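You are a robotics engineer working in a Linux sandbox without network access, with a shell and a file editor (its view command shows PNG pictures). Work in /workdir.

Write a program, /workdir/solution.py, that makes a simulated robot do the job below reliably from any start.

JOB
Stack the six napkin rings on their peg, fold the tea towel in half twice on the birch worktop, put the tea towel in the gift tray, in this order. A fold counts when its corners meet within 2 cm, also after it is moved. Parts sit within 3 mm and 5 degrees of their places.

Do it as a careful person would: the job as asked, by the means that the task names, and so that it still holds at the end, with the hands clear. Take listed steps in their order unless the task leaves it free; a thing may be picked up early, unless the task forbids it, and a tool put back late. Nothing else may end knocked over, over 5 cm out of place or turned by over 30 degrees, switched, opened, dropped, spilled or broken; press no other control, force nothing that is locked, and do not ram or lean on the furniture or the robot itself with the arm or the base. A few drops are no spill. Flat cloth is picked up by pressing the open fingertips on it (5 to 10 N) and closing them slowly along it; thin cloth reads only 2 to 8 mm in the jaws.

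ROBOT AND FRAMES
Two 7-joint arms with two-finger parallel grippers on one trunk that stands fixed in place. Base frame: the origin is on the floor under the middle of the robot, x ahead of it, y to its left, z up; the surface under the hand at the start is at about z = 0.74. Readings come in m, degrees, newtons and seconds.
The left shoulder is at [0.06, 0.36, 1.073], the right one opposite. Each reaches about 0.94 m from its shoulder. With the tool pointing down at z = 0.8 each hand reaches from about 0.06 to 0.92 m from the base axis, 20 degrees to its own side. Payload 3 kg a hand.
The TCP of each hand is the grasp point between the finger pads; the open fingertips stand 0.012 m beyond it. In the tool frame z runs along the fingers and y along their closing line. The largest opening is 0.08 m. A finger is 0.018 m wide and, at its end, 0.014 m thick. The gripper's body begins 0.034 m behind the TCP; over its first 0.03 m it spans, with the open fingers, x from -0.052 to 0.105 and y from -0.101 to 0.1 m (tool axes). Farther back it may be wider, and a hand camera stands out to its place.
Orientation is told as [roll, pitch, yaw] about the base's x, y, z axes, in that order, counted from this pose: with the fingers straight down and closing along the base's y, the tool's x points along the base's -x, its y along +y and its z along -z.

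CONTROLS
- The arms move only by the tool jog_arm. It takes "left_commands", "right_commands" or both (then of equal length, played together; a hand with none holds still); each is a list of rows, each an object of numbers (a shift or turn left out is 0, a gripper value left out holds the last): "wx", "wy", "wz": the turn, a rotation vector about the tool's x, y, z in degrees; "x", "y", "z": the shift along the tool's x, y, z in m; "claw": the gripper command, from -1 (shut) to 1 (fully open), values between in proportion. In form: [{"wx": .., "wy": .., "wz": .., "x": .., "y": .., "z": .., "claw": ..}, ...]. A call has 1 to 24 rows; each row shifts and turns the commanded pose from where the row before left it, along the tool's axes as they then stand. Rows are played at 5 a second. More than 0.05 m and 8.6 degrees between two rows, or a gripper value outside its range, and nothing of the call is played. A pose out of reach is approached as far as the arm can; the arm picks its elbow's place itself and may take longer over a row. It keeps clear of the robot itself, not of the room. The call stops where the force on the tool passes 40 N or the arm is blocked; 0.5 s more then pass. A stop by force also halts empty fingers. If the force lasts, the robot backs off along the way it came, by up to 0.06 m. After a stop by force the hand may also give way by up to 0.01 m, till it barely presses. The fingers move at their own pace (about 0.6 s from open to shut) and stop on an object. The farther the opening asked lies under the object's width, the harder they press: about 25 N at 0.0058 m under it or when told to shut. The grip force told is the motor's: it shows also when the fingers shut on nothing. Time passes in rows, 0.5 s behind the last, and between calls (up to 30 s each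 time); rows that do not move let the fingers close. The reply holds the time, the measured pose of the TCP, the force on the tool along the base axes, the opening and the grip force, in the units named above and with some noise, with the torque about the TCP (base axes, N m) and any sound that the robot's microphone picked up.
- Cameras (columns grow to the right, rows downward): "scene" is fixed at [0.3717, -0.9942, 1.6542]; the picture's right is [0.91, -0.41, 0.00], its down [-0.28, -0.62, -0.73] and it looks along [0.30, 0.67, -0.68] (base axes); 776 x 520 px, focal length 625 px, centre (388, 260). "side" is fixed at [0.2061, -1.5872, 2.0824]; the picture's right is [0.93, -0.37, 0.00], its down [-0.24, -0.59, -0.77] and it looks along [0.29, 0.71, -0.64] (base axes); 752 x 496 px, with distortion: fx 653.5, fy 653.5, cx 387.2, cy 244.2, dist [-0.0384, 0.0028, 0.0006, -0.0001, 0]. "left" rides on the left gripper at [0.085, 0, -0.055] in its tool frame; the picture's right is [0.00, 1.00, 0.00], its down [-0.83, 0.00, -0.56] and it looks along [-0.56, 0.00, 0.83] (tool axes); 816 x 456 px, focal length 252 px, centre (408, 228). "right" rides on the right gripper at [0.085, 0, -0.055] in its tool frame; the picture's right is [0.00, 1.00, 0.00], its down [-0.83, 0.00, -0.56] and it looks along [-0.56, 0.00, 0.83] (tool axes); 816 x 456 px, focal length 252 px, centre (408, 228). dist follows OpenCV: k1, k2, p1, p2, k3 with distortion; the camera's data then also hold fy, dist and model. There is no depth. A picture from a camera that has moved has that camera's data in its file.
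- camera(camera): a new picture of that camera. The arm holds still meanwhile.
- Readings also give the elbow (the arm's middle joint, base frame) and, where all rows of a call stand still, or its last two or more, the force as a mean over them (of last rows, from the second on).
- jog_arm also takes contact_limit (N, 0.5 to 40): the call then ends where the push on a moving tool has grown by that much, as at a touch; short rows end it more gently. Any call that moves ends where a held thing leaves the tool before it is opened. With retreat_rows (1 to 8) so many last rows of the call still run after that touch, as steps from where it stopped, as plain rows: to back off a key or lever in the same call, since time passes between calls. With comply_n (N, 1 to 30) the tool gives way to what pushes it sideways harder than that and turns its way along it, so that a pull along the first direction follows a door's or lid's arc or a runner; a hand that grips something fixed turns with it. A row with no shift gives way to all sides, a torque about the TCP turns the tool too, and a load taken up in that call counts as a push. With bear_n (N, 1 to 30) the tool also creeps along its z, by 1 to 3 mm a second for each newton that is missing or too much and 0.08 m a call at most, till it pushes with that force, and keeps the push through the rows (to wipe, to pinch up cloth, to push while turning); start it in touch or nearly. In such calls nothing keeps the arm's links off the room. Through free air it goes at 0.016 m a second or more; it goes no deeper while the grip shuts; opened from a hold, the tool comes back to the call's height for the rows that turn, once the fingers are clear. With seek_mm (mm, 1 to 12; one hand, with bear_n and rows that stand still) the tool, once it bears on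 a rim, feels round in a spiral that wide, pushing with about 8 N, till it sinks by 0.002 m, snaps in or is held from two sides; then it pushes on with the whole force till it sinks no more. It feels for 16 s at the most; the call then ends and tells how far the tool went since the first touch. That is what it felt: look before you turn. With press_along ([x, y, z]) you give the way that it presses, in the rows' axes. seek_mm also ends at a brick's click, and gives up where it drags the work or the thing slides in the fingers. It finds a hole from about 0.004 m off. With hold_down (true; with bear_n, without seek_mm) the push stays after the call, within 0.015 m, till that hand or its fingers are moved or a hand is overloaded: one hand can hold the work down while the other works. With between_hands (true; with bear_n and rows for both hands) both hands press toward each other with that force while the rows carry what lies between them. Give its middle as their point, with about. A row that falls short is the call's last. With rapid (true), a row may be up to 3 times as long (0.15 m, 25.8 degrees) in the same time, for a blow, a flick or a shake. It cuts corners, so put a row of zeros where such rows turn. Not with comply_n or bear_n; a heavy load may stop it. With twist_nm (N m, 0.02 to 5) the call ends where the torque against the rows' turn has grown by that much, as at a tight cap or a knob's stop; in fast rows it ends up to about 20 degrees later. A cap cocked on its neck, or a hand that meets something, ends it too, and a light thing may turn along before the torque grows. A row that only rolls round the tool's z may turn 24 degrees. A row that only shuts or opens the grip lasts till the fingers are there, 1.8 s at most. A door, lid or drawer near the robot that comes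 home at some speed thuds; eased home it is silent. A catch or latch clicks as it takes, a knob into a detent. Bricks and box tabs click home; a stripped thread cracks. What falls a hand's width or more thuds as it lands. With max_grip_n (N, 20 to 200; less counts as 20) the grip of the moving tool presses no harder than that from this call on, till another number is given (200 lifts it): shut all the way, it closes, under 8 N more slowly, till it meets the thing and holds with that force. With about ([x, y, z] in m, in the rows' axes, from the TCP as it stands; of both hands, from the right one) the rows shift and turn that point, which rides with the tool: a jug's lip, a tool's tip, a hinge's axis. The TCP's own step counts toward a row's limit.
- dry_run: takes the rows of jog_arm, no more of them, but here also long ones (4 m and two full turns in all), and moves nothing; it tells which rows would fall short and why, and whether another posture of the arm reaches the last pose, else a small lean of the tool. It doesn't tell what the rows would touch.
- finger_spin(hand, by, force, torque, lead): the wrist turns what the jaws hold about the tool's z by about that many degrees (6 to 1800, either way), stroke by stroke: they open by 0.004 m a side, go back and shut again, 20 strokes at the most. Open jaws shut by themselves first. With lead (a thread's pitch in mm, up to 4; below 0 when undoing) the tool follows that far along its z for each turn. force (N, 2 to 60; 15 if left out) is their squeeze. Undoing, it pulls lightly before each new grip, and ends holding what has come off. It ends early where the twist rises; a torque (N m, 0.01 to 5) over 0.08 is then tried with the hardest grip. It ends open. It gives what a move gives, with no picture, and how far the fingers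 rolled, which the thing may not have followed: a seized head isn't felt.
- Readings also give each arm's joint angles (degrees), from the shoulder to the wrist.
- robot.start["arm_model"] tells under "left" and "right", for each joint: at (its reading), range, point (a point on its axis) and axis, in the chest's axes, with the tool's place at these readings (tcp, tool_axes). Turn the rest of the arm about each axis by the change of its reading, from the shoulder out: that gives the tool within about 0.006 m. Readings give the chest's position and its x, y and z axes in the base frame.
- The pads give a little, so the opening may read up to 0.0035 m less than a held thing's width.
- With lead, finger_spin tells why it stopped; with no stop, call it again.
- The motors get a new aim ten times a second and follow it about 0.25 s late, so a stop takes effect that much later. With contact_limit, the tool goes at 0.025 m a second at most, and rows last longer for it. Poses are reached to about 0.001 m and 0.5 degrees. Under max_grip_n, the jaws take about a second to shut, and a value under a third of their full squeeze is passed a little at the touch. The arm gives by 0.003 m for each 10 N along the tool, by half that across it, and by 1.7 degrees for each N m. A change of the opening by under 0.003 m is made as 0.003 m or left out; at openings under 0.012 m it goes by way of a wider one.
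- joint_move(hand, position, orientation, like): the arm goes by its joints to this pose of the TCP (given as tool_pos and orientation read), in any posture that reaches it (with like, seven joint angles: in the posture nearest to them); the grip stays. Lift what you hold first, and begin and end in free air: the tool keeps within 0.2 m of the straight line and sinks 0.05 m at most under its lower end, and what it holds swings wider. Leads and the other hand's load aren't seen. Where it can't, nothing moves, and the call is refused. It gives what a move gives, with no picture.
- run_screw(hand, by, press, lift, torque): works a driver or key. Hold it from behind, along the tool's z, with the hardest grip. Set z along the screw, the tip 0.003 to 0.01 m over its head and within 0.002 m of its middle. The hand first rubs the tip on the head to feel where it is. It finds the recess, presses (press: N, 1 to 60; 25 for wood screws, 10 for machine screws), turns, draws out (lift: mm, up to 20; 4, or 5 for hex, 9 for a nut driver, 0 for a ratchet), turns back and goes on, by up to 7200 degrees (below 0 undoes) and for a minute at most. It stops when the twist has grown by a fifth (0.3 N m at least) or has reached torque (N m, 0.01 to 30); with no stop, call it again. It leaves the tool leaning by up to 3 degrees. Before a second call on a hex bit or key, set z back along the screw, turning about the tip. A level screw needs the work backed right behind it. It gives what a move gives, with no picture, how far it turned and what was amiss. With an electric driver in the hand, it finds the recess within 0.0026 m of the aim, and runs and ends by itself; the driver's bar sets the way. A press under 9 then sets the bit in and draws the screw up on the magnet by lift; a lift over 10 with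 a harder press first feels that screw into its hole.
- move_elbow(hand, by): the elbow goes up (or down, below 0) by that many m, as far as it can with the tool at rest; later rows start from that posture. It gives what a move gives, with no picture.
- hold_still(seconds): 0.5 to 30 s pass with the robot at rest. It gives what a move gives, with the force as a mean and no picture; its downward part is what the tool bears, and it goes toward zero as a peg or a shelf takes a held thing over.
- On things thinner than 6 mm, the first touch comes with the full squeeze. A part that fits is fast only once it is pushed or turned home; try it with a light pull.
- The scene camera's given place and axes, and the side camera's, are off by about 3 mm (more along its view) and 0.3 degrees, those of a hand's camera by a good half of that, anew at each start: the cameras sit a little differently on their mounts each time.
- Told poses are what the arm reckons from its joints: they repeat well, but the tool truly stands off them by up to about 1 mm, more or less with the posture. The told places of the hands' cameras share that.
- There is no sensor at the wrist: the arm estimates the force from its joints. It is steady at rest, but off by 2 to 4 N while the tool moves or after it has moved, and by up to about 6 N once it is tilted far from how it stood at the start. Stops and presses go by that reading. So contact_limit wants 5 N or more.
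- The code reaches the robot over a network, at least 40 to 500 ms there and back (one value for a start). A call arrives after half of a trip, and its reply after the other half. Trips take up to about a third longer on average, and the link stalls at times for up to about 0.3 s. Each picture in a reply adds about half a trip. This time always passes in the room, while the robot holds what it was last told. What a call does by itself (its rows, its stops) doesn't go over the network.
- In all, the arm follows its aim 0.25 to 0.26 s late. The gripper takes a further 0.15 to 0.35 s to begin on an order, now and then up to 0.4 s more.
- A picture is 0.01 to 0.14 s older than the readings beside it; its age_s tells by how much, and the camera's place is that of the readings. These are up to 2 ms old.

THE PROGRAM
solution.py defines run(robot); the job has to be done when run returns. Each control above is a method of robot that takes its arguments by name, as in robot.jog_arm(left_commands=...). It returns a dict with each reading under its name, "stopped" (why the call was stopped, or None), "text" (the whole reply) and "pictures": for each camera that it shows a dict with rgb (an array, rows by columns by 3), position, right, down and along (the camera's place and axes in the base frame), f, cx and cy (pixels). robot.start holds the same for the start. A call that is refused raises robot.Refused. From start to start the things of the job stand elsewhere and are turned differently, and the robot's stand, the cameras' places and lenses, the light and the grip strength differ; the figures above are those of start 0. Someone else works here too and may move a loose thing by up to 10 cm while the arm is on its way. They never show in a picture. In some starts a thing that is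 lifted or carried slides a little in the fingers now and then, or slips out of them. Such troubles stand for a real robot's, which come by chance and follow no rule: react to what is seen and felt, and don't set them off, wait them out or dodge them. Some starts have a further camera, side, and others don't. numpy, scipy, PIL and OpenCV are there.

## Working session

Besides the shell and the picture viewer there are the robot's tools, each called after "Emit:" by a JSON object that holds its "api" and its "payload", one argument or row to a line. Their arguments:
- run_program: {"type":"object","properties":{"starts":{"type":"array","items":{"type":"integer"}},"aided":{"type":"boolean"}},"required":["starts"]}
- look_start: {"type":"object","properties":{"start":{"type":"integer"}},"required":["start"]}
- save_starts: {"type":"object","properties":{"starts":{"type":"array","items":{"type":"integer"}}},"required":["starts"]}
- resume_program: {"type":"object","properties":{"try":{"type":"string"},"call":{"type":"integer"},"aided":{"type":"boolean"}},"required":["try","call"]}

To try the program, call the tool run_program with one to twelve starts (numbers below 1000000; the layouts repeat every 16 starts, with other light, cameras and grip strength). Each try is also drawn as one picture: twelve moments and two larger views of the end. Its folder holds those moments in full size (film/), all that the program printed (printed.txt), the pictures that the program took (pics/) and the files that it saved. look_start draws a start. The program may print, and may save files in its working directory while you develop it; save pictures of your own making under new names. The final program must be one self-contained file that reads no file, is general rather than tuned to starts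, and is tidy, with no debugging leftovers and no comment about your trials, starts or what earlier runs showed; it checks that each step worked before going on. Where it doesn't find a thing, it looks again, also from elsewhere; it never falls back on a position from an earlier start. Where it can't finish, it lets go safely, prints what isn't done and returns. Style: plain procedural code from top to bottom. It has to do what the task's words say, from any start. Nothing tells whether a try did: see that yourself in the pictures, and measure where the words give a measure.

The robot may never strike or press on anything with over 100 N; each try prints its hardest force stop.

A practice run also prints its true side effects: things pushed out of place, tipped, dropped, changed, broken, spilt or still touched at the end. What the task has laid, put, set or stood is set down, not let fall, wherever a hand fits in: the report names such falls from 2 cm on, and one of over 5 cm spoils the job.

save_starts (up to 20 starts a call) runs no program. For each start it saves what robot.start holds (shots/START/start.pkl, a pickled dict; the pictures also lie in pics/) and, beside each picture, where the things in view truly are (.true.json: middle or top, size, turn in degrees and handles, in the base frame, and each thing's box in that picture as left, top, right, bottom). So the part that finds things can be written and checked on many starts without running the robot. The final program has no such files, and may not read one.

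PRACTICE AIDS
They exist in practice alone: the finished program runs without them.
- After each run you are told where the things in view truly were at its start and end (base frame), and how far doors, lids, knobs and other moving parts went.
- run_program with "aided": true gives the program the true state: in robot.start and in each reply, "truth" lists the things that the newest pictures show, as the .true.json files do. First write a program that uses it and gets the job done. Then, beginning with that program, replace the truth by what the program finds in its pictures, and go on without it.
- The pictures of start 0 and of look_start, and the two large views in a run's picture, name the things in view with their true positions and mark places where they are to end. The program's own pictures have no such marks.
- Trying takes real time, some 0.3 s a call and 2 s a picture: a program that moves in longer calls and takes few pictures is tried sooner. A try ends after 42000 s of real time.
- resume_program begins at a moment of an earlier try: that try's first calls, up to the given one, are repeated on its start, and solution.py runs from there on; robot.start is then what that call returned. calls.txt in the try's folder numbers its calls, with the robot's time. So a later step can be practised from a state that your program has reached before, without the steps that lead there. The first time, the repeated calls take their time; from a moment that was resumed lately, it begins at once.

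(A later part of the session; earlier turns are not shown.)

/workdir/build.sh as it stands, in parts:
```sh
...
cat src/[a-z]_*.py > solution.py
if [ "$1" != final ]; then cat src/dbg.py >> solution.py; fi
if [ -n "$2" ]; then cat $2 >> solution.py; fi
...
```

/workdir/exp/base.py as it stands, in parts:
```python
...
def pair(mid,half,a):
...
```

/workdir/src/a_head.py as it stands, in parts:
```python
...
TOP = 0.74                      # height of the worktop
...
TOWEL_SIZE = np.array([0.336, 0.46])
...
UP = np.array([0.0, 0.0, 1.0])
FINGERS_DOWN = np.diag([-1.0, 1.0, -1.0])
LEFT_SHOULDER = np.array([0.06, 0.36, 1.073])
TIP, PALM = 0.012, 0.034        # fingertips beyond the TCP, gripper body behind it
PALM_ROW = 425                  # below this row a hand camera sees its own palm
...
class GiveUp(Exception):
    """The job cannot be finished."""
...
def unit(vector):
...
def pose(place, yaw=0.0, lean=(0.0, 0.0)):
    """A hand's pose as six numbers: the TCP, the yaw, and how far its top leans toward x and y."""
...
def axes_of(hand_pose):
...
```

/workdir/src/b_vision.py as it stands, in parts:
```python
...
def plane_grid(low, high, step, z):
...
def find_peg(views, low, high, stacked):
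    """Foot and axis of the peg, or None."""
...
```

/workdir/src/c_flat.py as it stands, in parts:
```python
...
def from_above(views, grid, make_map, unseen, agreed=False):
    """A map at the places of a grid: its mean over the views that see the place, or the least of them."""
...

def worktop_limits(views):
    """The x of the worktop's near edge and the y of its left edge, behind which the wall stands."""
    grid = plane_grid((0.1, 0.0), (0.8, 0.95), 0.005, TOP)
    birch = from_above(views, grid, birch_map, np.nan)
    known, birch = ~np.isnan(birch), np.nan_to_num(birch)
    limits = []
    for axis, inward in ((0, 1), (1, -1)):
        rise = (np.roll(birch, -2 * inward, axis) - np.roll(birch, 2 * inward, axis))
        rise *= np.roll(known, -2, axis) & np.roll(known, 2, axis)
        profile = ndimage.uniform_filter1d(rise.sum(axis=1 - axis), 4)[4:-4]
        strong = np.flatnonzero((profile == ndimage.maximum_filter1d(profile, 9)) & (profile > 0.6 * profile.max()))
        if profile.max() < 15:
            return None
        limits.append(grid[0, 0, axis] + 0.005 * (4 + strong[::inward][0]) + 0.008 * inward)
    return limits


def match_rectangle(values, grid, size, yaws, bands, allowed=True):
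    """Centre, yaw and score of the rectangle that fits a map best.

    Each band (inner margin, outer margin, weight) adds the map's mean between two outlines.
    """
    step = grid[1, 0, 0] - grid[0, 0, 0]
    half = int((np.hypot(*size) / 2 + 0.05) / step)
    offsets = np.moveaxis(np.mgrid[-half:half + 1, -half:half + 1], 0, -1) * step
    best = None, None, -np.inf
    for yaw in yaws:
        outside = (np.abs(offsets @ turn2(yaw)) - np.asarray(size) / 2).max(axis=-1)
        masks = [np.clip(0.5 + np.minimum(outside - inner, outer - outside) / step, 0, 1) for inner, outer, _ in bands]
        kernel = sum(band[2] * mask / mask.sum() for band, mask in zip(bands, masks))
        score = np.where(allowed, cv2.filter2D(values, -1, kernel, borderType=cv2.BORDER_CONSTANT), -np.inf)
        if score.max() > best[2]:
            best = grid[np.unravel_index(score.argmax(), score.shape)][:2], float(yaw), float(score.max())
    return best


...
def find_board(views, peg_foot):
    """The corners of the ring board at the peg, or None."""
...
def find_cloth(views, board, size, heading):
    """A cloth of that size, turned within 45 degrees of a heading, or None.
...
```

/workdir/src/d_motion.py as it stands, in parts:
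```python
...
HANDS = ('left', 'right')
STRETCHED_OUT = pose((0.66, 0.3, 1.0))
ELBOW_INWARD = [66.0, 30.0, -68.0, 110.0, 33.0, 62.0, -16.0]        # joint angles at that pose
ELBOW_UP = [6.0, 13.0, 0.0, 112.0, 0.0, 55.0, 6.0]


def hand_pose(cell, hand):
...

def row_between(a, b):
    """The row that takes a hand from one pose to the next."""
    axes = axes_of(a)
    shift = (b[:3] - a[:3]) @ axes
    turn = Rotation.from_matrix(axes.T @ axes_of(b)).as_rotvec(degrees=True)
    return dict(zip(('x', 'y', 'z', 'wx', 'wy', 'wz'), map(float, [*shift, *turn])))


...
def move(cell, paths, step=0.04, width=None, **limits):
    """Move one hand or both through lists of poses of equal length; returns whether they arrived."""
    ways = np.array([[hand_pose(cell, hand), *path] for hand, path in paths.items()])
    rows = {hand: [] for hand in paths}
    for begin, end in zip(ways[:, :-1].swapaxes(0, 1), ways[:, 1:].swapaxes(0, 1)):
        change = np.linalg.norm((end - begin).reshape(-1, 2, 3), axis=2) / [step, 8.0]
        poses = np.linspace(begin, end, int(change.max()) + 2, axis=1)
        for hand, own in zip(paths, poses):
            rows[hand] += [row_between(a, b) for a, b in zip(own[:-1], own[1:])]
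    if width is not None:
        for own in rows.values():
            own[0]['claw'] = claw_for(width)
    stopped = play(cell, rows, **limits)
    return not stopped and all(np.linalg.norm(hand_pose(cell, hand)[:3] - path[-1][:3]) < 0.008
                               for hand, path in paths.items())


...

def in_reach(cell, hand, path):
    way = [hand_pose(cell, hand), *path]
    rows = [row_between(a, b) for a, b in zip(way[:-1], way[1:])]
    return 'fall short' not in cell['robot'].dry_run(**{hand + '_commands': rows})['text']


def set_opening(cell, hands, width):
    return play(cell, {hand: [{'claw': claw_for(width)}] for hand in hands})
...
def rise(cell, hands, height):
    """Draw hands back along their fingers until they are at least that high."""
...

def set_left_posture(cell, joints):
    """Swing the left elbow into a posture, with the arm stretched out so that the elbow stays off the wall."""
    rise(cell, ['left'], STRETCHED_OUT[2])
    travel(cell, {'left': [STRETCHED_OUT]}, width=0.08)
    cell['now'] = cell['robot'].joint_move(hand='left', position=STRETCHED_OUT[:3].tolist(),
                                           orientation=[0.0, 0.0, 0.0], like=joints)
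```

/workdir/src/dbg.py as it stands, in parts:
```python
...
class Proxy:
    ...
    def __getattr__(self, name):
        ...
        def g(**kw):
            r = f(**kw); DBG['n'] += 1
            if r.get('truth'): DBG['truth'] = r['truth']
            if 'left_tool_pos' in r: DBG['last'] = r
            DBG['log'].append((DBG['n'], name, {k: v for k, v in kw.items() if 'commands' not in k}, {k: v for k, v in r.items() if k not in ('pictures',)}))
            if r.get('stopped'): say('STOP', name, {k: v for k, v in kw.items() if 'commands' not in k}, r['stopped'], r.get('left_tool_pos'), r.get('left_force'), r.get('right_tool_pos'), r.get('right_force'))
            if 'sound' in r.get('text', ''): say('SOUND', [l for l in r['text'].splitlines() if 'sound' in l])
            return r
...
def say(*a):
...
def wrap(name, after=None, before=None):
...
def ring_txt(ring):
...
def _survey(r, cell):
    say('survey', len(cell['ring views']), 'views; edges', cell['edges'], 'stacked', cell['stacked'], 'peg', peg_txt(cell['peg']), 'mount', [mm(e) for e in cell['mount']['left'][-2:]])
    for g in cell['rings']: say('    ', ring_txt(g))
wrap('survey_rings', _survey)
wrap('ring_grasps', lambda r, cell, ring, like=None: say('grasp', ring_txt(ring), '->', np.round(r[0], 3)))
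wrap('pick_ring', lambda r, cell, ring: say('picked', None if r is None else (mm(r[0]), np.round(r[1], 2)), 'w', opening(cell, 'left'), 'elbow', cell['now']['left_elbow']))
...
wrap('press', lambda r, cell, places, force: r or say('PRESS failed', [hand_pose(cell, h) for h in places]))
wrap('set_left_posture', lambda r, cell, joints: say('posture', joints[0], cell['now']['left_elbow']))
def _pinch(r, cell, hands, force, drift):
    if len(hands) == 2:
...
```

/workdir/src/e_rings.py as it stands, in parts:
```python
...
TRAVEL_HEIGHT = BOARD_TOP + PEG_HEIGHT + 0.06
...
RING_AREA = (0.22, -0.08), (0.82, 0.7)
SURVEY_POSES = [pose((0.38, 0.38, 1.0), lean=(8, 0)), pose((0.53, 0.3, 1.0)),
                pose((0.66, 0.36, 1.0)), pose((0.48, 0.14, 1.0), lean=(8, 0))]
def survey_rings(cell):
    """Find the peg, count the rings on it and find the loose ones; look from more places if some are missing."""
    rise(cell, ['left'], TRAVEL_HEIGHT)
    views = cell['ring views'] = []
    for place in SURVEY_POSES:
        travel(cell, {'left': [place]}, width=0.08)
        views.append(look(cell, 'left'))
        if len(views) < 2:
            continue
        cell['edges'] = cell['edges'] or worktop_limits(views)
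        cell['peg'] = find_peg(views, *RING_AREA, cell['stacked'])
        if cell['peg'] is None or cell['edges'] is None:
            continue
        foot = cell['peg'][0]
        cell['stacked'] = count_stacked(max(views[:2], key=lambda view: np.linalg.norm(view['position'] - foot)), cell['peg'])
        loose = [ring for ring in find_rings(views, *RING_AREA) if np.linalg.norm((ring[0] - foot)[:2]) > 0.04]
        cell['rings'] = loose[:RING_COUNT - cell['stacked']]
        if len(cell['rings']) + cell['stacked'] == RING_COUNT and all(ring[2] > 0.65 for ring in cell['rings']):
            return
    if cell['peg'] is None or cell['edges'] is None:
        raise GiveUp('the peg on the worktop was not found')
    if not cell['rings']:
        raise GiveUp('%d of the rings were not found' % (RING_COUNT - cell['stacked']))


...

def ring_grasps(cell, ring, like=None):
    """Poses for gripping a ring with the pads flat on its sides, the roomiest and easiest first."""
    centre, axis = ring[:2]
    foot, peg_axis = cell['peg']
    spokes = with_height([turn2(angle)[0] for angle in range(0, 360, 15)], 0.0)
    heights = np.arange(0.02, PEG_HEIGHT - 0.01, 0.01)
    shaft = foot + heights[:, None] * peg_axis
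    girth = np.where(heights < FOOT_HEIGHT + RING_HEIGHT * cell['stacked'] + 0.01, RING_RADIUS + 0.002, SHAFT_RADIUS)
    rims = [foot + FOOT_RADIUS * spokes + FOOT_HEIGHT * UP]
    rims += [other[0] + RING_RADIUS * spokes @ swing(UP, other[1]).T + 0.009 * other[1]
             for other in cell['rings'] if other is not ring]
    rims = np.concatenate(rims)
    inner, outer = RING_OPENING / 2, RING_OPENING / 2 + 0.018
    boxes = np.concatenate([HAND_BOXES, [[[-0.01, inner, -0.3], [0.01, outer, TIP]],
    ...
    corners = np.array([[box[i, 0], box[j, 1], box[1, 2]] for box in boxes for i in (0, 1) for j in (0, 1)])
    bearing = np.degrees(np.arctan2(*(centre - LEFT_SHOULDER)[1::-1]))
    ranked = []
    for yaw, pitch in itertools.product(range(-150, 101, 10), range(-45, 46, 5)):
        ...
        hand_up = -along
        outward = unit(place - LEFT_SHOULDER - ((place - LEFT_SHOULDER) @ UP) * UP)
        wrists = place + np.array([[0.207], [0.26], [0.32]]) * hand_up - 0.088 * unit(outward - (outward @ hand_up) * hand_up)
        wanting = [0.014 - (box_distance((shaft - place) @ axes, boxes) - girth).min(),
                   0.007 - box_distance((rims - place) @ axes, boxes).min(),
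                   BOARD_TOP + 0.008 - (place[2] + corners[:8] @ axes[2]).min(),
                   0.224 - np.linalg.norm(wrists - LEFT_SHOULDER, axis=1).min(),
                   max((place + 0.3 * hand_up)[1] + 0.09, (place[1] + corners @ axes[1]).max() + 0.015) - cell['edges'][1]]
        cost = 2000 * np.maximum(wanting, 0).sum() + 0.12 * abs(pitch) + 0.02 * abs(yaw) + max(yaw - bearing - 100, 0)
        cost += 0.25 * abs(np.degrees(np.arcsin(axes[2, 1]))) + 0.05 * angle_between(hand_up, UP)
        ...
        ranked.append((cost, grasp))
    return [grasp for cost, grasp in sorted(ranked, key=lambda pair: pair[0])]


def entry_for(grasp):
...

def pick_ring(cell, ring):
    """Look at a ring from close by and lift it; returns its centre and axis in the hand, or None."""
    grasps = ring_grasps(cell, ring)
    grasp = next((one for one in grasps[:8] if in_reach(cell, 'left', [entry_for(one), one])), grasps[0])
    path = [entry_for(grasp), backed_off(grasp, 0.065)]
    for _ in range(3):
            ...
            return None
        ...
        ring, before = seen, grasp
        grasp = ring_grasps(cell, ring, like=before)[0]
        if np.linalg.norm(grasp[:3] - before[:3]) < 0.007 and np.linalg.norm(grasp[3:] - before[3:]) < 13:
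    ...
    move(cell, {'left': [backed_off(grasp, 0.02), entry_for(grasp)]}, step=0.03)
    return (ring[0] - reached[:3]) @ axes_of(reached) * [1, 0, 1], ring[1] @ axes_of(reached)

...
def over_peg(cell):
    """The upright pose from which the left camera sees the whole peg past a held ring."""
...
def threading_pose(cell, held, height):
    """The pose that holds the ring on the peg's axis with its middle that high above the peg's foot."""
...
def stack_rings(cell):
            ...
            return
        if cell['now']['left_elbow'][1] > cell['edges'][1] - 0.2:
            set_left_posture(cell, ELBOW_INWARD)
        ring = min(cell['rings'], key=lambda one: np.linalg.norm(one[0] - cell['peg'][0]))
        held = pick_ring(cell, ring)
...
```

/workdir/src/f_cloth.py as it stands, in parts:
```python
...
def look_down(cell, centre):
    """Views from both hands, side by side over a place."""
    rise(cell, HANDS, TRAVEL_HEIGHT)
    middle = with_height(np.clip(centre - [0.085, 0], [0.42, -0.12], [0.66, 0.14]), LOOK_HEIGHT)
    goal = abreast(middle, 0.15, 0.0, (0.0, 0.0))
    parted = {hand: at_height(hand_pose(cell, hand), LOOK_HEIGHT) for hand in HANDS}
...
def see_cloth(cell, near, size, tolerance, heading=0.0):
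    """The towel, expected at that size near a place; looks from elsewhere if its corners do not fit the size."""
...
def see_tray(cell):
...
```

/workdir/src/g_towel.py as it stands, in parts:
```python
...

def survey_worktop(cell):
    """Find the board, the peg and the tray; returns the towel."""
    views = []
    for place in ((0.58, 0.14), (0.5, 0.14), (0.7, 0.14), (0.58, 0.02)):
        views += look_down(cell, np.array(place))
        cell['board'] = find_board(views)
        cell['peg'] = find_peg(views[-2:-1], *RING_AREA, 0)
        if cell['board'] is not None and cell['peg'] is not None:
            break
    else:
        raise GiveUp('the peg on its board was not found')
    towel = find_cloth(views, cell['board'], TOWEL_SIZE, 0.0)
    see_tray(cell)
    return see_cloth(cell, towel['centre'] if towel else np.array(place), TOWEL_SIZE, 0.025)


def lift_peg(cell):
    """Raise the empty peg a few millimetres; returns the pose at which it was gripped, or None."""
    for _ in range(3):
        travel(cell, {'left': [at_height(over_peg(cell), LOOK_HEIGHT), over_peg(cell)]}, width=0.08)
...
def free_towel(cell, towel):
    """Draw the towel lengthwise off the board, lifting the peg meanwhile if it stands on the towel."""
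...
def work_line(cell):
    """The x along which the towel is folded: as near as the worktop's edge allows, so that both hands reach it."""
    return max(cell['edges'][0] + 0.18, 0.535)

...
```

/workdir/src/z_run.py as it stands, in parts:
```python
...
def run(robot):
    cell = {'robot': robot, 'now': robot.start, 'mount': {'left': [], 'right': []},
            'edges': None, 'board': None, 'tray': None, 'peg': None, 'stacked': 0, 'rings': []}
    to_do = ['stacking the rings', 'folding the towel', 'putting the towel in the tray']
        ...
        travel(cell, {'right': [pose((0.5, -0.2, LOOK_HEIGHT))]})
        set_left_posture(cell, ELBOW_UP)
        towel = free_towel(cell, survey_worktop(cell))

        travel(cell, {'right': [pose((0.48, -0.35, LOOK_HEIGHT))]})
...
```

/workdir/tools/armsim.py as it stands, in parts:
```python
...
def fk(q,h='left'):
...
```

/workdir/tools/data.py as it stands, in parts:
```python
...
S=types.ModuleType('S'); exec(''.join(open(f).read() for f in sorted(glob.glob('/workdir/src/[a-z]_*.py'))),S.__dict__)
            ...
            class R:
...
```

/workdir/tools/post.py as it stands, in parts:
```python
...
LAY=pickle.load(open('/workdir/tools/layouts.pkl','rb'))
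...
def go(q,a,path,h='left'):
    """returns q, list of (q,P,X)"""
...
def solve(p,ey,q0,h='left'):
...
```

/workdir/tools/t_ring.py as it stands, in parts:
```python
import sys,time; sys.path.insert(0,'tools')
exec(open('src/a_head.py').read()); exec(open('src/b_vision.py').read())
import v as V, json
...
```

```bash
cd /workdir; python3 - <<'E'
def sub(p,a,b):
    s=open(p).read(); assert s.count(a)==1,(p,a,s.count(a)); open(p,'w').write(s.replace(a,b))
p='src/d_motion.py'
sub(p,'''STRETCHED_OUT = pose((0.66, 0.3, 1.0))
ELBOW_INWARD = [66.0, 30.0, -68.0, 110.0, 33.0, 62.0, -16.0]        # joint angles at that pose
ELBOW_UP = [6.0, 13.0, 0.0, 112.0, 0.0, 55.0, 6.0]
''','''UPRIGHT_PLACE = [0.6, 0.3, 1.0]
UPRIGHT_JOINTS = [3.0, 3.0, 3.0, 124.0, 0.0, 53.0, 6.0]     # the left arm at that place, with its elbow up
ELBOW_RADIUS = 0.112
''')
sub(p,'''def row_between(a, b):''','''def left_arm(start, joints):
    """The left arm at some joint angles: its joints as points and axes, and its tool's place and axes."""
    model = start['arm_model']['left']
    turn, shift, points, axes = np.eye(3), np.array(start['chest position']), [], []
    for change, point, axis in zip(np.radians(joints - model['at']), np.array(model['point']), np.array(model['axis'])):
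        points.append(turn @ point + shift)
        axes.append(turn @ axis)
        own = cv2.Rodrigues(change * axis)[0]
        turn, shift = turn @ own, shift + turn @ (point - own @ point)
    return np.array(points), np.array(axes), turn @ model['tcp'] + shift, turn @ np.transpose(model['tool_axes'])


def foresee(cell, path):
    """The least room that the left arm would have along a path: from the wall, and from its joints' ends in degrees.

    Like the arm itself, this follows the path with the least motion of the joints.
    """
    start, joints = cell['robot'].start, np.array(cell['now']['left_joint angles'])
    low, high = np.transpose(start['arm_model']['left']['range'])
    way = [hand_pose(cell, 'left'), *path]
    wall_room = joint_room = np.inf
    for begin, end in zip(way[:-1], way[1:]):
        change = np.linalg.norm((end - begin).reshape(2, 3), axis=1) / [0.012, 3.0]
        for goal in [*np.linspace(begin, end, int(change.max()) + 2)[1:], end]:
            points, axes, place, tool = left_arm(start, joints)
            error = [*(goal[:3] - place), *cv2.Rodrigues(axes_of(goal) @ tool.T)[0].ravel()]
            effects = np.hstack([np.cross(axes, place - points), axes])
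            joints = joints + np.degrees(effects @ np.linalg.solve(effects.T @ effects + 1e-5 * np.eye(6), error))
            wall_room = min(wall_room, cell['wall'] - max(points[3, 1] + ELBOW_RADIUS, points[4, 1] + 0.085))
            joint_room = min(joint_room, *(joints - low), *(high - joints))
    return wall_room, joint_room


def row_between(a, b):''')
sub(p,'''    """Move one hand or both through lists of poses of equal length; returns whether they arrived."""
''','''    """Move one hand or both through lists of poses of equal length; returns whether they arrived.

    A move that would swing the left arm into the wall is not made.
    """
    if 'left' in paths and foresee(cell, paths['left'])[0] < min(foresee(cell, [hand_pose(cell, 'left')])[0] - 0.003, 0.0):
        return False
''')
sub(p,'''def in_reach(cell, hand, path):
    way = [hand_pose(cell, hand), *path]
    rows = [row_between(a, b) for a, b in zip(way[:-1], way[1:])]
    return 'fall short' not in cell['robot'].dry_run(**{hand + '_commands': rows})['text']


''','')
s=open(p).read(); i=s.index('def set_left_posture')
open(p,'w').write(s[:i]+'''def straighten(cell):
    """Bring the left elbow upright again if it has wandered aside, from where it would swing toward the wall."""
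    joints = cell['now']['left_joint angles']
    if abs(joints[0] - joints[2]) > 25:
        rise(cell, ['left'], UPRIGHT_PLACE[2])
        cell['now'] = cell['robot'].joint_move(hand='left', position=UPRIGHT_PLACE, orientation=[0.0, 0.0, 0.0],
                                               like=UPRIGHT_JOINTS)


''')
p='src/c_flat.py'
s=open(p).read(); i=s.index('def worktop_limits'); j=s.index('def match_rectangle')
open(p,'w').write(s[:i]+'''def worktop_edge(views, axis):
    """The x of the worktop's near edge (axis 0) or the y of its left edge, where the wall stands (axis 1), or None."""
    grid = plane_grid((0.1, 0.0), (0.8, 0.95), 0.005, TOP)
    birch = from_above(views, grid, birch_map, np.nan)
    known, birch = ~np.isnan(birch), np.nan_to_num(birch)
    inward = (1, -1)[axis]
    step = (np.roll(birch, -2 * inward, axis) - np.roll(birch, 2 * inward, axis)) * np.roll(known, -2, axis) * np.roll(known, 2, axis)
    profile = ndimage.uniform_filter1d(step.sum(axis=1 - axis), 4)[4:-4]
    strong = np.flatnonzero((profile == ndimage.maximum_filter1d(profile, 9)) & (profile > 0.6 * profile.max()))
    return grid[0, 0, axis] + 0.005 * (4 + strong[::inward][0]) if profile.max() > 15 else None


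'''+s[j:])
p='src/e_rings.py'
sub(p,'''    rise(cell, ['left'], TRAVEL_HEIGHT)
    views = cell['ring views'] = []
    for place in SURVEY_POSES:
        travel''','''    rise(cell, ['left'], TRAVEL_HEIGHT)
    views = cell['ring views'] = []
    for place in SURVEY_POSES:
        straighten(cell)
        travel''')
sub(p,"cell['edges'] = cell['edges'] or worktop_limits(views)","cell['near edge'] = cell['near edge'] or worktop_edge(views, 0)")
sub(p,'''        if cell['peg'] is None or cell['edges'] is None:
            continue''','''        if cell['peg'] is None or cell['near edge'] is None:
            continue''')
sub(p,'''    if cell['peg'] is None or cell['edges'] is None:
        raise''','''    if cell['peg'] is None or cell['near edge'] is None:
        raise''')
sub(p,'''def ring_grasps(cell, ring, like=None):
    """Poses for gripping a ring with the pads flat on its sides, the roomiest and easiest first."""''','''def ring_grasps(cell, ring, like):
    """Poses for gripping a ring with the pads flat on its sides, each with its cost, the roomiest and easiest first."""''')
sub(p,'''    bearing = np.degrees(np.arctan2(*(centre - LEFT_SHOULDER)[1::-1]))
''','')
sub(p,'''        outward = unit(place - LEFT_SHOULDER - ((place - LEFT_SHOULDER) @ UP) * UP)
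        wrists = place + np.array([[0.207], [0.26], [0.32]]) * hand_up - 0.088 * unit(outward - (outward @ hand_up) * hand_up)
''','')
sub(p,'''                   0.224 - np.linalg.norm(wrists - LEFT_SHOULDER, axis=1).min(),
''','')
sub(p,"+ 0.015) - cell['edges'][1]]","+ 0.015) - cell['wall'] + 0.008]")
sub(p," + 0.02 * abs(yaw) + max(yaw - bearing - 100, 0)"," + 0.02 * abs(yaw)")
sub(p,'''    return [grasp for cost, grasp in sorted(ranked, key=lambda pair: pair[0])]
''','''    return sorted(ranked, key=lambda pair: pair[0])
''')
sub(p,'''def pick_ring(cell, ring):''','''def ring_in_hand(ring, grasp):
    """A ring's centre and axis in the axes of a hand that has closed on it."""
    return (ring[0] - grasp[:3]) @ axes_of(grasp) * [1, 0, 1], ring[1] @ axes_of(grasp)


def choose_grasp(cell, ring, like=None):
    """The best grasp, counting also the room that the arm has on its whole way to the ring and on to the peg."""
    best = np.inf, None
    for cost, grasp in ring_grasps(cell, ring, like):
        if cost >= best[0]:
            break
        threading = [threading_pose(cell, ring_in_hand(ring, grasp), height) for height in (0.18, 0.11)]
        wall_room, joint_room = foresee(cell, [entry_for(grasp), grasp, entry_for(grasp), over_peg(cell), *threading])
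        cost += 2000 * max(0.025 - wall_room, 0) + 4 * max(4 - joint_room, 0)
        best = min(best, (cost, grasp), key=lambda pair: pair[0])
    return best[1]


def pick_ring(cell, ring):''')
sub(p,'''    grasps = ring_grasps(cell, ring)
    grasp = next((one for one in grasps[:8] if in_reach(cell, 'left', [entry_for(one), one])), grasps[0])
''','''    grasp = choose_grasp(cell, ring)
''')
sub(p,"grasp = ring_grasps(cell, ring, like=before)[0]","grasp = choose_grasp(cell, ring, like=before)")
sub(p,"    return (ring[0] - reached[:3]) @ axes_of(reached) * [1, 0, 1], ring[1] @ axes_of(reached)","    return ring_in_hand(ring, reached)")
sub(p,'''        if cell['now']['left_elbow'][1] > cell['edges'][1] - 0.2:
            set_left_posture(cell, ELBOW_INWARD)
''','''        straighten(cell)
''')
sub('src/a_head.py',"LEFT_SHOULDER = np.array([0.06, 0.36, 1.073])\n","")
sub('src/f_cloth.py','''    rise(cell, HANDS, TRAVEL_HEIGHT)
    middle = with''','''    rise(cell, HANDS, TRAVEL_HEIGHT)
    straighten(cell)
    middle = with''')
p='src/g_towel.py'
s=open(p).read(); i=s.index('def survey_worktop'); j=s.index('def lift_peg')
open(p,'w').write(s[:i]+'''def survey_worktop(cell):
    """Find the wall, the peg, its board and the tray; returns the towel."""
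    views = look_down(cell, np.array([0.5, 0.14]))
    for place in ((0.6, 0.14), (0.7, 0.14), (0.58, 0.02)):
        views += look_down(cell, np.array(place))
        wall = worktop_edge(views[::2], 1)
        cell['peg'] = find_peg(views[-4::2], *RING_AREA, cell['stacked']) or cell['peg']
        cell['board'] = cell['peg'] and find_board(views, cell['peg'][0])
        if wall and cell['board'] is not None:
            break
    else:
        raise GiveUp('the peg on its board by the wall was not found')
    cell['wall'] = wall
    towel = find_cloth(views, cell['board'], TOWEL_SIZE, 0.0)
    see_tray(cell)
    return see_cloth(cell, towel['centre'] if towel else np.array(place), TOWEL_SIZE, 0.025)


'''+s[j:])
sub(p,"max(cell['edges'][0] + 0.18, 0.535)","max(cell['near edge'] + 0.188, 0.535)")
p='src/z_run.py'
sub(p,"'edges': None, 'board'","'wall': np.inf, 'near edge': None, 'board'")
sub(p,'''        set_left_posture(cell, ELBOW_UP)
        towel = free_towel(cell, survey_worktop(cell))
''','''        free_towel(cell, survey_worktop(cell))
''')
sub(p,'''        set_left_posture(cell, ELBOW_INWARD)
''','')
sub(p,'''        set_left_posture(cell, ELBOW_UP)
        see_tray(cell)
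''','''        towel = survey_worktop(cell)
''')
p='src/dbg.py'
sub(p,"cell['edges'], 'stacked'","cell['near edge'], cell['wall'], 'stacked'")
sub(p,"wrap('ring_grasps', lambda r, cell, ring, like=None: say('grasp', ring_txt(ring), '->', np.round(r[0], 3)))","wrap('choose_grasp', lambda r, cell, ring, like=None: say('grasp', ring_txt(ring), '->', np.round(r, 3), np.round(foresee(cell, [entry_for(r), r]), 3)))")
sub(p,"wrap('set_left_posture', lambda r, cell, joints: say('posture', joints[0], cell['now']['left_elbow']))\n","wrap('move', lambda r, cell, paths, **k: r or say('SHORT', {h: np.round(p[-1] - hand_pose(cell, h), 3).tolist() for h, p in paths.items()}, k, cell['now']['left_joint angles']))\n")
sub(p,"            if 'sound' in r.get('text', '')","            if name == 'joint_move': say('joint_move', r['left_joint angles'])\n            if 'leant' in r.get('text', ''): say('LEANT', [l for l in r['text'].splitlines() if 'leant' in l])\n            if 'sound' in r.get('text', '')")
E
./build.sh; cat > /tmp/p6.py <<'E'
import sys,time; sys.path.insert(0,'/workdir/tools')
from post import *
from armsim import st
print(np.round(solve(S.pose((.6,.3,1.)),.352,[3,3,3,124,0,53,6])))
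class Rb: start=st
def setq(cell,q):
    t,A=fk(q)[:2]; cell['now']={'left_joint angles':list(q),'left_tool_pos':t,'left_orientation':R.from_matrix(A@S.FINGERS_DOWN).as_euler('xyz',degrees=True)}
def run(cell,path,tag,log):
    w,j=S.foresee(cell,path); q,out=go(np.array(cell['now']['left_joint angles']),S.hand_pose(cell,'left'),path); setq(cell,q)
    if w<.02 or j<2: log.append('%s wall %.3f joint %.0f'%(tag,w,j))
def straighten(cell):
    q=cell['now']['left_joint angles']
    if abs(q[0]-q[2])>25: setq(cell,np.array(S.UPRIGHT_JOINTS)); cell['n']+=1
rng=np.random.default_rng(int(sys.argv[1]))
for s,L in LAY.items():
    rings=[]
    for c,t in L['rings'][:6]:
        a=rng.uniform(0,2*np.pi); t=np.radians(abs(t+rng.normal()*6))
        rings.append((np.array(c)+np.r_[rng.normal(size=2)*.005,0],np.array([np.sin(t)*np.cos(a),np.sin(t)*np.sin(a),np.cos(t)]),1))
    cell={'robot':Rb,'peg':(np.r_[L['peg'][:2],S.BOARD_TOP],S.UP),'rings':rings,'stacked':0,'wall':L['wall'],'n':0}; log=[]; setq(cell,np.array(S.UPRIGHT_JOINTS)); T=0
    for p in S.SURVEY_POSES: straighten(cell); run(cell,[p],'survey',log)
    while cell['rings']:
        straighten(cell)
        ring=min(cell['rings'],key=lambda one:np.linalg.norm(one[0]-cell['peg'][0])); t0=time.time()
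        g=S.choose_grasp(cell,ring); T=max(T,time.time()-t0); held=S.ring_in_hand(ring,g)
        cost=[c for c,x in S.ring_grasps(cell,ring,None) if np.allclose(x,g)][0]
        if cost>12: log.append('cost %.0f (best %.0f) %s'%(cost,S.ring_grasps(cell,ring,None)[0][0],np.round(g,2)))
        run(cell,[S.entry_for(g),g,S.entry_for(g)],'pick %s'%np.round(g,2),log)
        run(cell,[S.over_peg(cell),S.threading_pose(cell,held,.175),S.threading_pose(cell,held,.1),S.threading_pose(cell,held,.175),S.over_peg(cell)-S.pose((.06,0,0))],'thread',log)
        cell['rings']=[r for r in cell['rings'] if r is not ring]; cell['stacked']+=1
    print(s,'resets',cell['n'],'T %.1f'%T,log)
E
python3 /tmp/p6.py 0
```

```text
1399 solution.py
[ -3.   4.  10. 125.  -1.  51.   7.]
0 resets 0 T 0.6 []
1 resets 0 T 4.6 []
2 resets 1 T 0.8 []
3 resets 1 T 0.2 ['cost 18 (best 18) [  0.57   0.34   0.77 -11.12 -22.63   0.66]']
4 resets 1 T 0.5 []
5 resets 0 T 2.4 []
6 resets 0 T 2.7 []
7 resets 1 T 0.6 ['cost 28 (best 28) [  0.58   0.22   0.77  56.91  11.35 -25.42]']
8 resets 0 T 2.7 []
9 resets 0 T 0.4 []
10 resets 1 T 4.0 []
11 resets 1 T 0.6 []
12 resets 0 T 1.2 []
13 resets 0 T 0.2 []
14 resets 0 T 0.4 []
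15 resets 0 T 0.4 []
```

```bash
cd /workdir && ls && wc -l src/* && cat src/a_head.py src/d_motion.py
```

```text
build.sh
exp
old
pics
runs
shots
solution.py
src
start0
tools
view
   99 src/a_head.py
  251 src/b_vision.py
  166 src/c_flat.py
  138 src/d_motion.py
  114 src/dbg.py
  240 src/e_rings.py
  143 src/f_cloth.py
  212 src/g_towel.py
   36 src/z_run.py
 1399 total
"""Stack six napkin rings on their peg, fold the tea towel in half twice, lay it in the gift tray.

Lengths are in metres, angles in degrees, places in the robot's base frame.
"""
import itertools

import cv2
import numpy as np
from scipy import ndimage
from scipy.spatial.transform import Rotation

# ---------------------------------------------------------------- the things and the robot

TOP = 0.74                      # height of the worktop
BOARD_TOP = TOP + 0.009
RING_COUNT = 6
RING_RADIUS, RING_HEIGHT = 0.023, 0.018
PEG_HEIGHT, FOOT_RADIUS, FOOT_HEIGHT, SHAFT_RADIUS = 0.139, 0.038, 0.016, 0.0167
TOWEL_SIZE = np.array([0.336, 0.46])
BOARD_SIZE = np.array([0.32, 0.16])
TRAY_SIZE = np.array([0.30, 0.25])
TRAY_HEIGHT = 0.025

# Turned bodies as circles: radius, height, and +1 on the outside or -1 in the bore.
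RING = np.array([[0.0225, -0.009, 1], [0.0228, 0.0, 1], [0.0225, 0.009, 1],
                 [0.0182, -0.009, -1], [0.0182, 0.009, -1]])
PEG = np.array([[FOOT_RADIUS, 0.0, 1], [FOOT_RADIUS, FOOT_HEIGHT - 0.002, 1]]
               + [[SHAFT_RADIUS, h, 1] for h in np.linspace(0.024, 0.120, 17)]
               + [[0.0160, 0.126, 1], [0.0140, 0.132, 1], [0.0110, 0.136, 1], [0.0060, 0.1385, 1]])

UP = np.array([0.0, 0.0, 1.0])
FINGERS_DOWN = np.diag([-1.0, 1.0, -1.0])
TIP, PALM = 0.012, 0.034        # fingertips beyond the TCP, gripper body behind it
PALM_ROW = 425                  # below this row a hand camera sees its own palm
PAD_SEEN = np.array([0.04355, 0.0369, 0.0915])      # middle of an open pad in its camera's axes

# The hand as boxes in its own axes (low corner, high corner): body, camera.
HAND_BOXES = np.array([[[-0.052, -0.101, -0.3], [0.036, 0.101, -PALM]],
                       [[0.0, -0.032, -0.3], [0.105, 0.032, -PALM]]])


class GiveUp(Exception):
    """The job cannot be finished."""


# ---------------------------------------------------------------- geometry

def unit(vector):
    return vector / np.linalg.norm(vector, axis=-1, keepdims=True)


def turn2(angle):
    c, s = np.cos(np.radians(angle)), np.sin(np.radians(angle))
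    return np.array([[c, -s], [s, c]])


def swing(source, target):
    """The shortest turn that takes one direction into another."""
    normal = np.cross(source, target)
    angle = np.arctan2(np.linalg.norm(normal), source @ target)
    return Rotation.from_rotvec(normal / max(np.linalg.norm(normal), 1e-12) * angle).as_matrix()


def angle_between(a, b):
    return np.degrees(np.arccos(np.clip(a @ b, -1.0, 1.0)))


def with_height(points, z):
    points = np.asarray(points, float)[..., :2]
    return np.concatenate([points, np.full(points.shape[:-1] + (1,), z)], axis=-1)


def pose(place, yaw=0.0, lean=(0.0, 0.0)):
    """A hand's pose as six numbers: the TCP, the yaw, and how far its top leans toward x and y."""
    return np.array([*place, yaw, *lean], float)


def axes_of(hand_pose):
    yaw, lean_x, lean_y = hand_pose[3:]
    turn = Rotation.from_rotvec([-lean_y, lean_x, 0], degrees=True) * Rotation.from_euler('z', yaw, degrees=True)
    return turn.as_matrix() @ FINGERS_DOWN


def pose_of(place, axes):
    lean = swing(UP, -axes[:, 2])
    upright = lean.T @ axes @ FINGERS_DOWN
    about = Rotation.from_matrix(lean).as_rotvec(degrees=True)
    return pose(place, np.degrees(np.arctan2(upright[1, 0], upright[0, 0])), (about[1], -about[0]))


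def backed_off(hand_pose, distance):
    """The pose drawn back along the fingers."""
    return np.concatenate([hand_pose[:3] - distance * axes_of(hand_pose)[:, 2], hand_pose[3:]])


def at_height(hand_pose, z):
    return np.concatenate([hand_pose[:2], [z], hand_pose[3:]])


# ---------------------------------------------------------------- moving and looking

HANDS = ('left', 'right')
UPRIGHT_PLACE = [0.6, 0.3, 1.0]
UPRIGHT_JOINTS = [3.0, 3.0, 3.0, 124.0, 0.0, 53.0, 6.0]     # the left arm at that place, with its elbow up
ELBOW_RADIUS = 0.112


def hand_pose(cell, hand):
    now = cell['now']
    turn = Rotation.from_euler('xyz', now[hand + '_orientation'], degrees=True)
    return pose_of(now[hand + '_tool_pos'], turn.as_matrix() @ FINGERS_DOWN)


def opening(cell, hand):
    return cell['now'][hand + '_width']


def claw_for(width):
    return float(np.clip(width / 0.04 - 1, -1, 1))


def left_arm(start, joints):
    """The left arm at some joint angles: its joints as points and axes, and its tool's place and axes."""
    model = start['arm_model']['left']
    turn, shift, points, axes = np.eye(3), np.array(start['chest position']), [], []
    for change, point, axis in zip(np.radians(joints - model['at']), np.array(model['point']), np.array(model['axis'])):
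        points.append(turn @ point + shift)
        axes.append(turn @ axis)
        own = cv2.Rodrigues(change * axis)[0]
        turn, shift = turn @ own, shift + turn @ (point - own @ point)
    return np.array(points), np.array(axes), turn @ model['tcp'] + shift, turn @ np.transpose(model['tool_axes'])


def foresee(cell, path):
    """The least room that the left arm would have along a path: from the wall, and from its joints' ends in degrees.

    Like the arm itself, this follows the path with the least motion of the joints.
    """
    start, joints = cell['robot'].start, np.array(cell['now']['left_joint angles'])
    low, high = np.transpose(start['arm_model']['left']['range'])
    way = [hand_pose(cell, 'left'), *path]
    wall_room = joint_room = np.inf
    for begin, end in zip(way[:-1], way[1:]):
        change = np.linalg.norm((end - begin).reshape(2, 3), axis=1) / [0.012, 3.0]
        for goal in [*np.linspace(begin, end, int(change.max()) + 2)[1:], end]:
            points, axes, place, tool = left_arm(start, joints)
            error = [*(goal[:3] - place), *cv2.Rodrigues(axes_of(goal) @ tool.T)[0].ravel()]
            effects = np.hstack([np.cross(axes, place - points), axes])
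            joints = joints + np.degrees(effects @ np.linalg.solve(effects.T @ effects + 1e-5 * np.eye(6), error))
            wall_room = min(wall_room, cell['wall'] - max(points[3, 1] + ELBOW_RADIUS, points[4, 1] + 0.085))
            joint_room = min(joint_room, *(joints - low), *(high - joints))
    return wall_room, joint_room


def row_between(a, b):
    """The row that takes a hand from one pose to the next."""
    axes = axes_of(a)
    shift = (b[:3] - a[:3]) @ axes
    turn = Rotation.from_matrix(axes.T @ axes_of(b)).as_rotvec(degrees=True)
    return dict(zip(('x', 'y', 'z', 'wx', 'wy', 'wz'), map(float, [*shift, *turn])))


def play(cell, rows, **limits):
    """Play rows for one hand or both; returns why they were stopped, or None."""
    for first in range(0, len(next(iter(rows.values()))), 24):
        part = {hand + '_commands': own[first:first + 24] for hand, own in rows.items()}
        cell['now'] = cell['robot'].jog_arm(**part, **limits)
        if cell['now']['stopped']:
            return cell['now']['stopped']
    return None


def move(cell, paths, step=0.04, width=None, **limits):
    """Move one hand or both through lists of poses of equal length; returns whether they arrived.

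    A move that would swing the left arm into the wall is not made.
    """
    if 'left' in paths and foresee(cell, paths['left'])[0] < min(foresee(cell, [hand_pose(cell, 'left')])[0] - 0.003, 0.0):
        return False
    ways = np.array([[hand_pose(cell, hand), *path] for hand, path in paths.items()])
    rows = {hand: [] for hand in paths}
    for begin, end in zip(ways[:, :-1].swapaxes(0, 1), ways[:, 1:].swapaxes(0, 1)):
        change = np.linalg.norm((end - begin).reshape(-1, 2, 3), axis=2) / [step, 8.0]
        poses = np.linspace(begin, end, int(change.max()) + 2, axis=1)
        for hand, own in zip(paths, poses):
            rows[hand] += [row_between(a, b) for a, b in zip(own[:-1], own[1:])]
    if width is not None:
        for own in rows.values():
            own[0]['claw'] = claw_for(width)
    stopped = play(cell, rows, **limits)
    return not stopped and all(np.linalg.norm(hand_pose(cell, hand)[:3] - path[-1][:3]) < 0.008
                               for hand, path in paths.items())


def travel(cell, paths, **options):
    """A move through free air that has to arrive."""
    if not move(cell, paths, **options):
        if not move(cell, {hand: path[-1:] for hand, path in paths.items()}, **options):
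            raise GiveUp('a hand cannot get to its place (%s)' % cell['now']['stopped'])


def set_opening(cell, hands, width):
    return play(cell, {hand: [{'claw': claw_for(width)}] for hand in hands})


def look(cell, hand):
    """A new view from a hand's camera, whose place is corrected by where it sees its own open fingers."""
    picture = cell['robot'].camera(camera=hand)['pictures'][hand]
    errors = cell['mount'][hand]
    if opening(cell, hand) > 0.0795:
        error = mount_error(picture)
        errors += [] if error is None else [error]
    view = make_view(picture)
    view['opening'] = opening(cell, hand)
    if errors:
        view['position'] = view['position'] + np.median(errors, axis=0) @ [view['right'], view['down'], view['along']]
    return view


def rise(cell, hands, height):
    """Draw hands back along their fingers until they are at least that high."""
    poses = {hand: hand_pose(cell, hand) for hand in hands}
    paths = {hand: [backed_off(now, (height - now[2]) / -axes_of(now)[2, 2])]
             for hand, now in poses.items() if now[2] < height - 0.005}
    if paths:
        travel(cell, paths)


def straighten(cell):
    """Bring the left elbow upright again if it has wandered aside, from where it would swing toward the wall."""
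    joints = cell['now']['left_joint angles']
    if abs(joints[0] - joints[2]) > 25:
        rise(cell, ['left'], UPRIGHT_PLACE[2])
        cell['now'] = cell['robot'].joint_move(hand='left', position=UPRIGHT_PLACE, orientation=[0.0, 0.0, 0.0],
                                               like=UPRIGHT_JOINTS)
```

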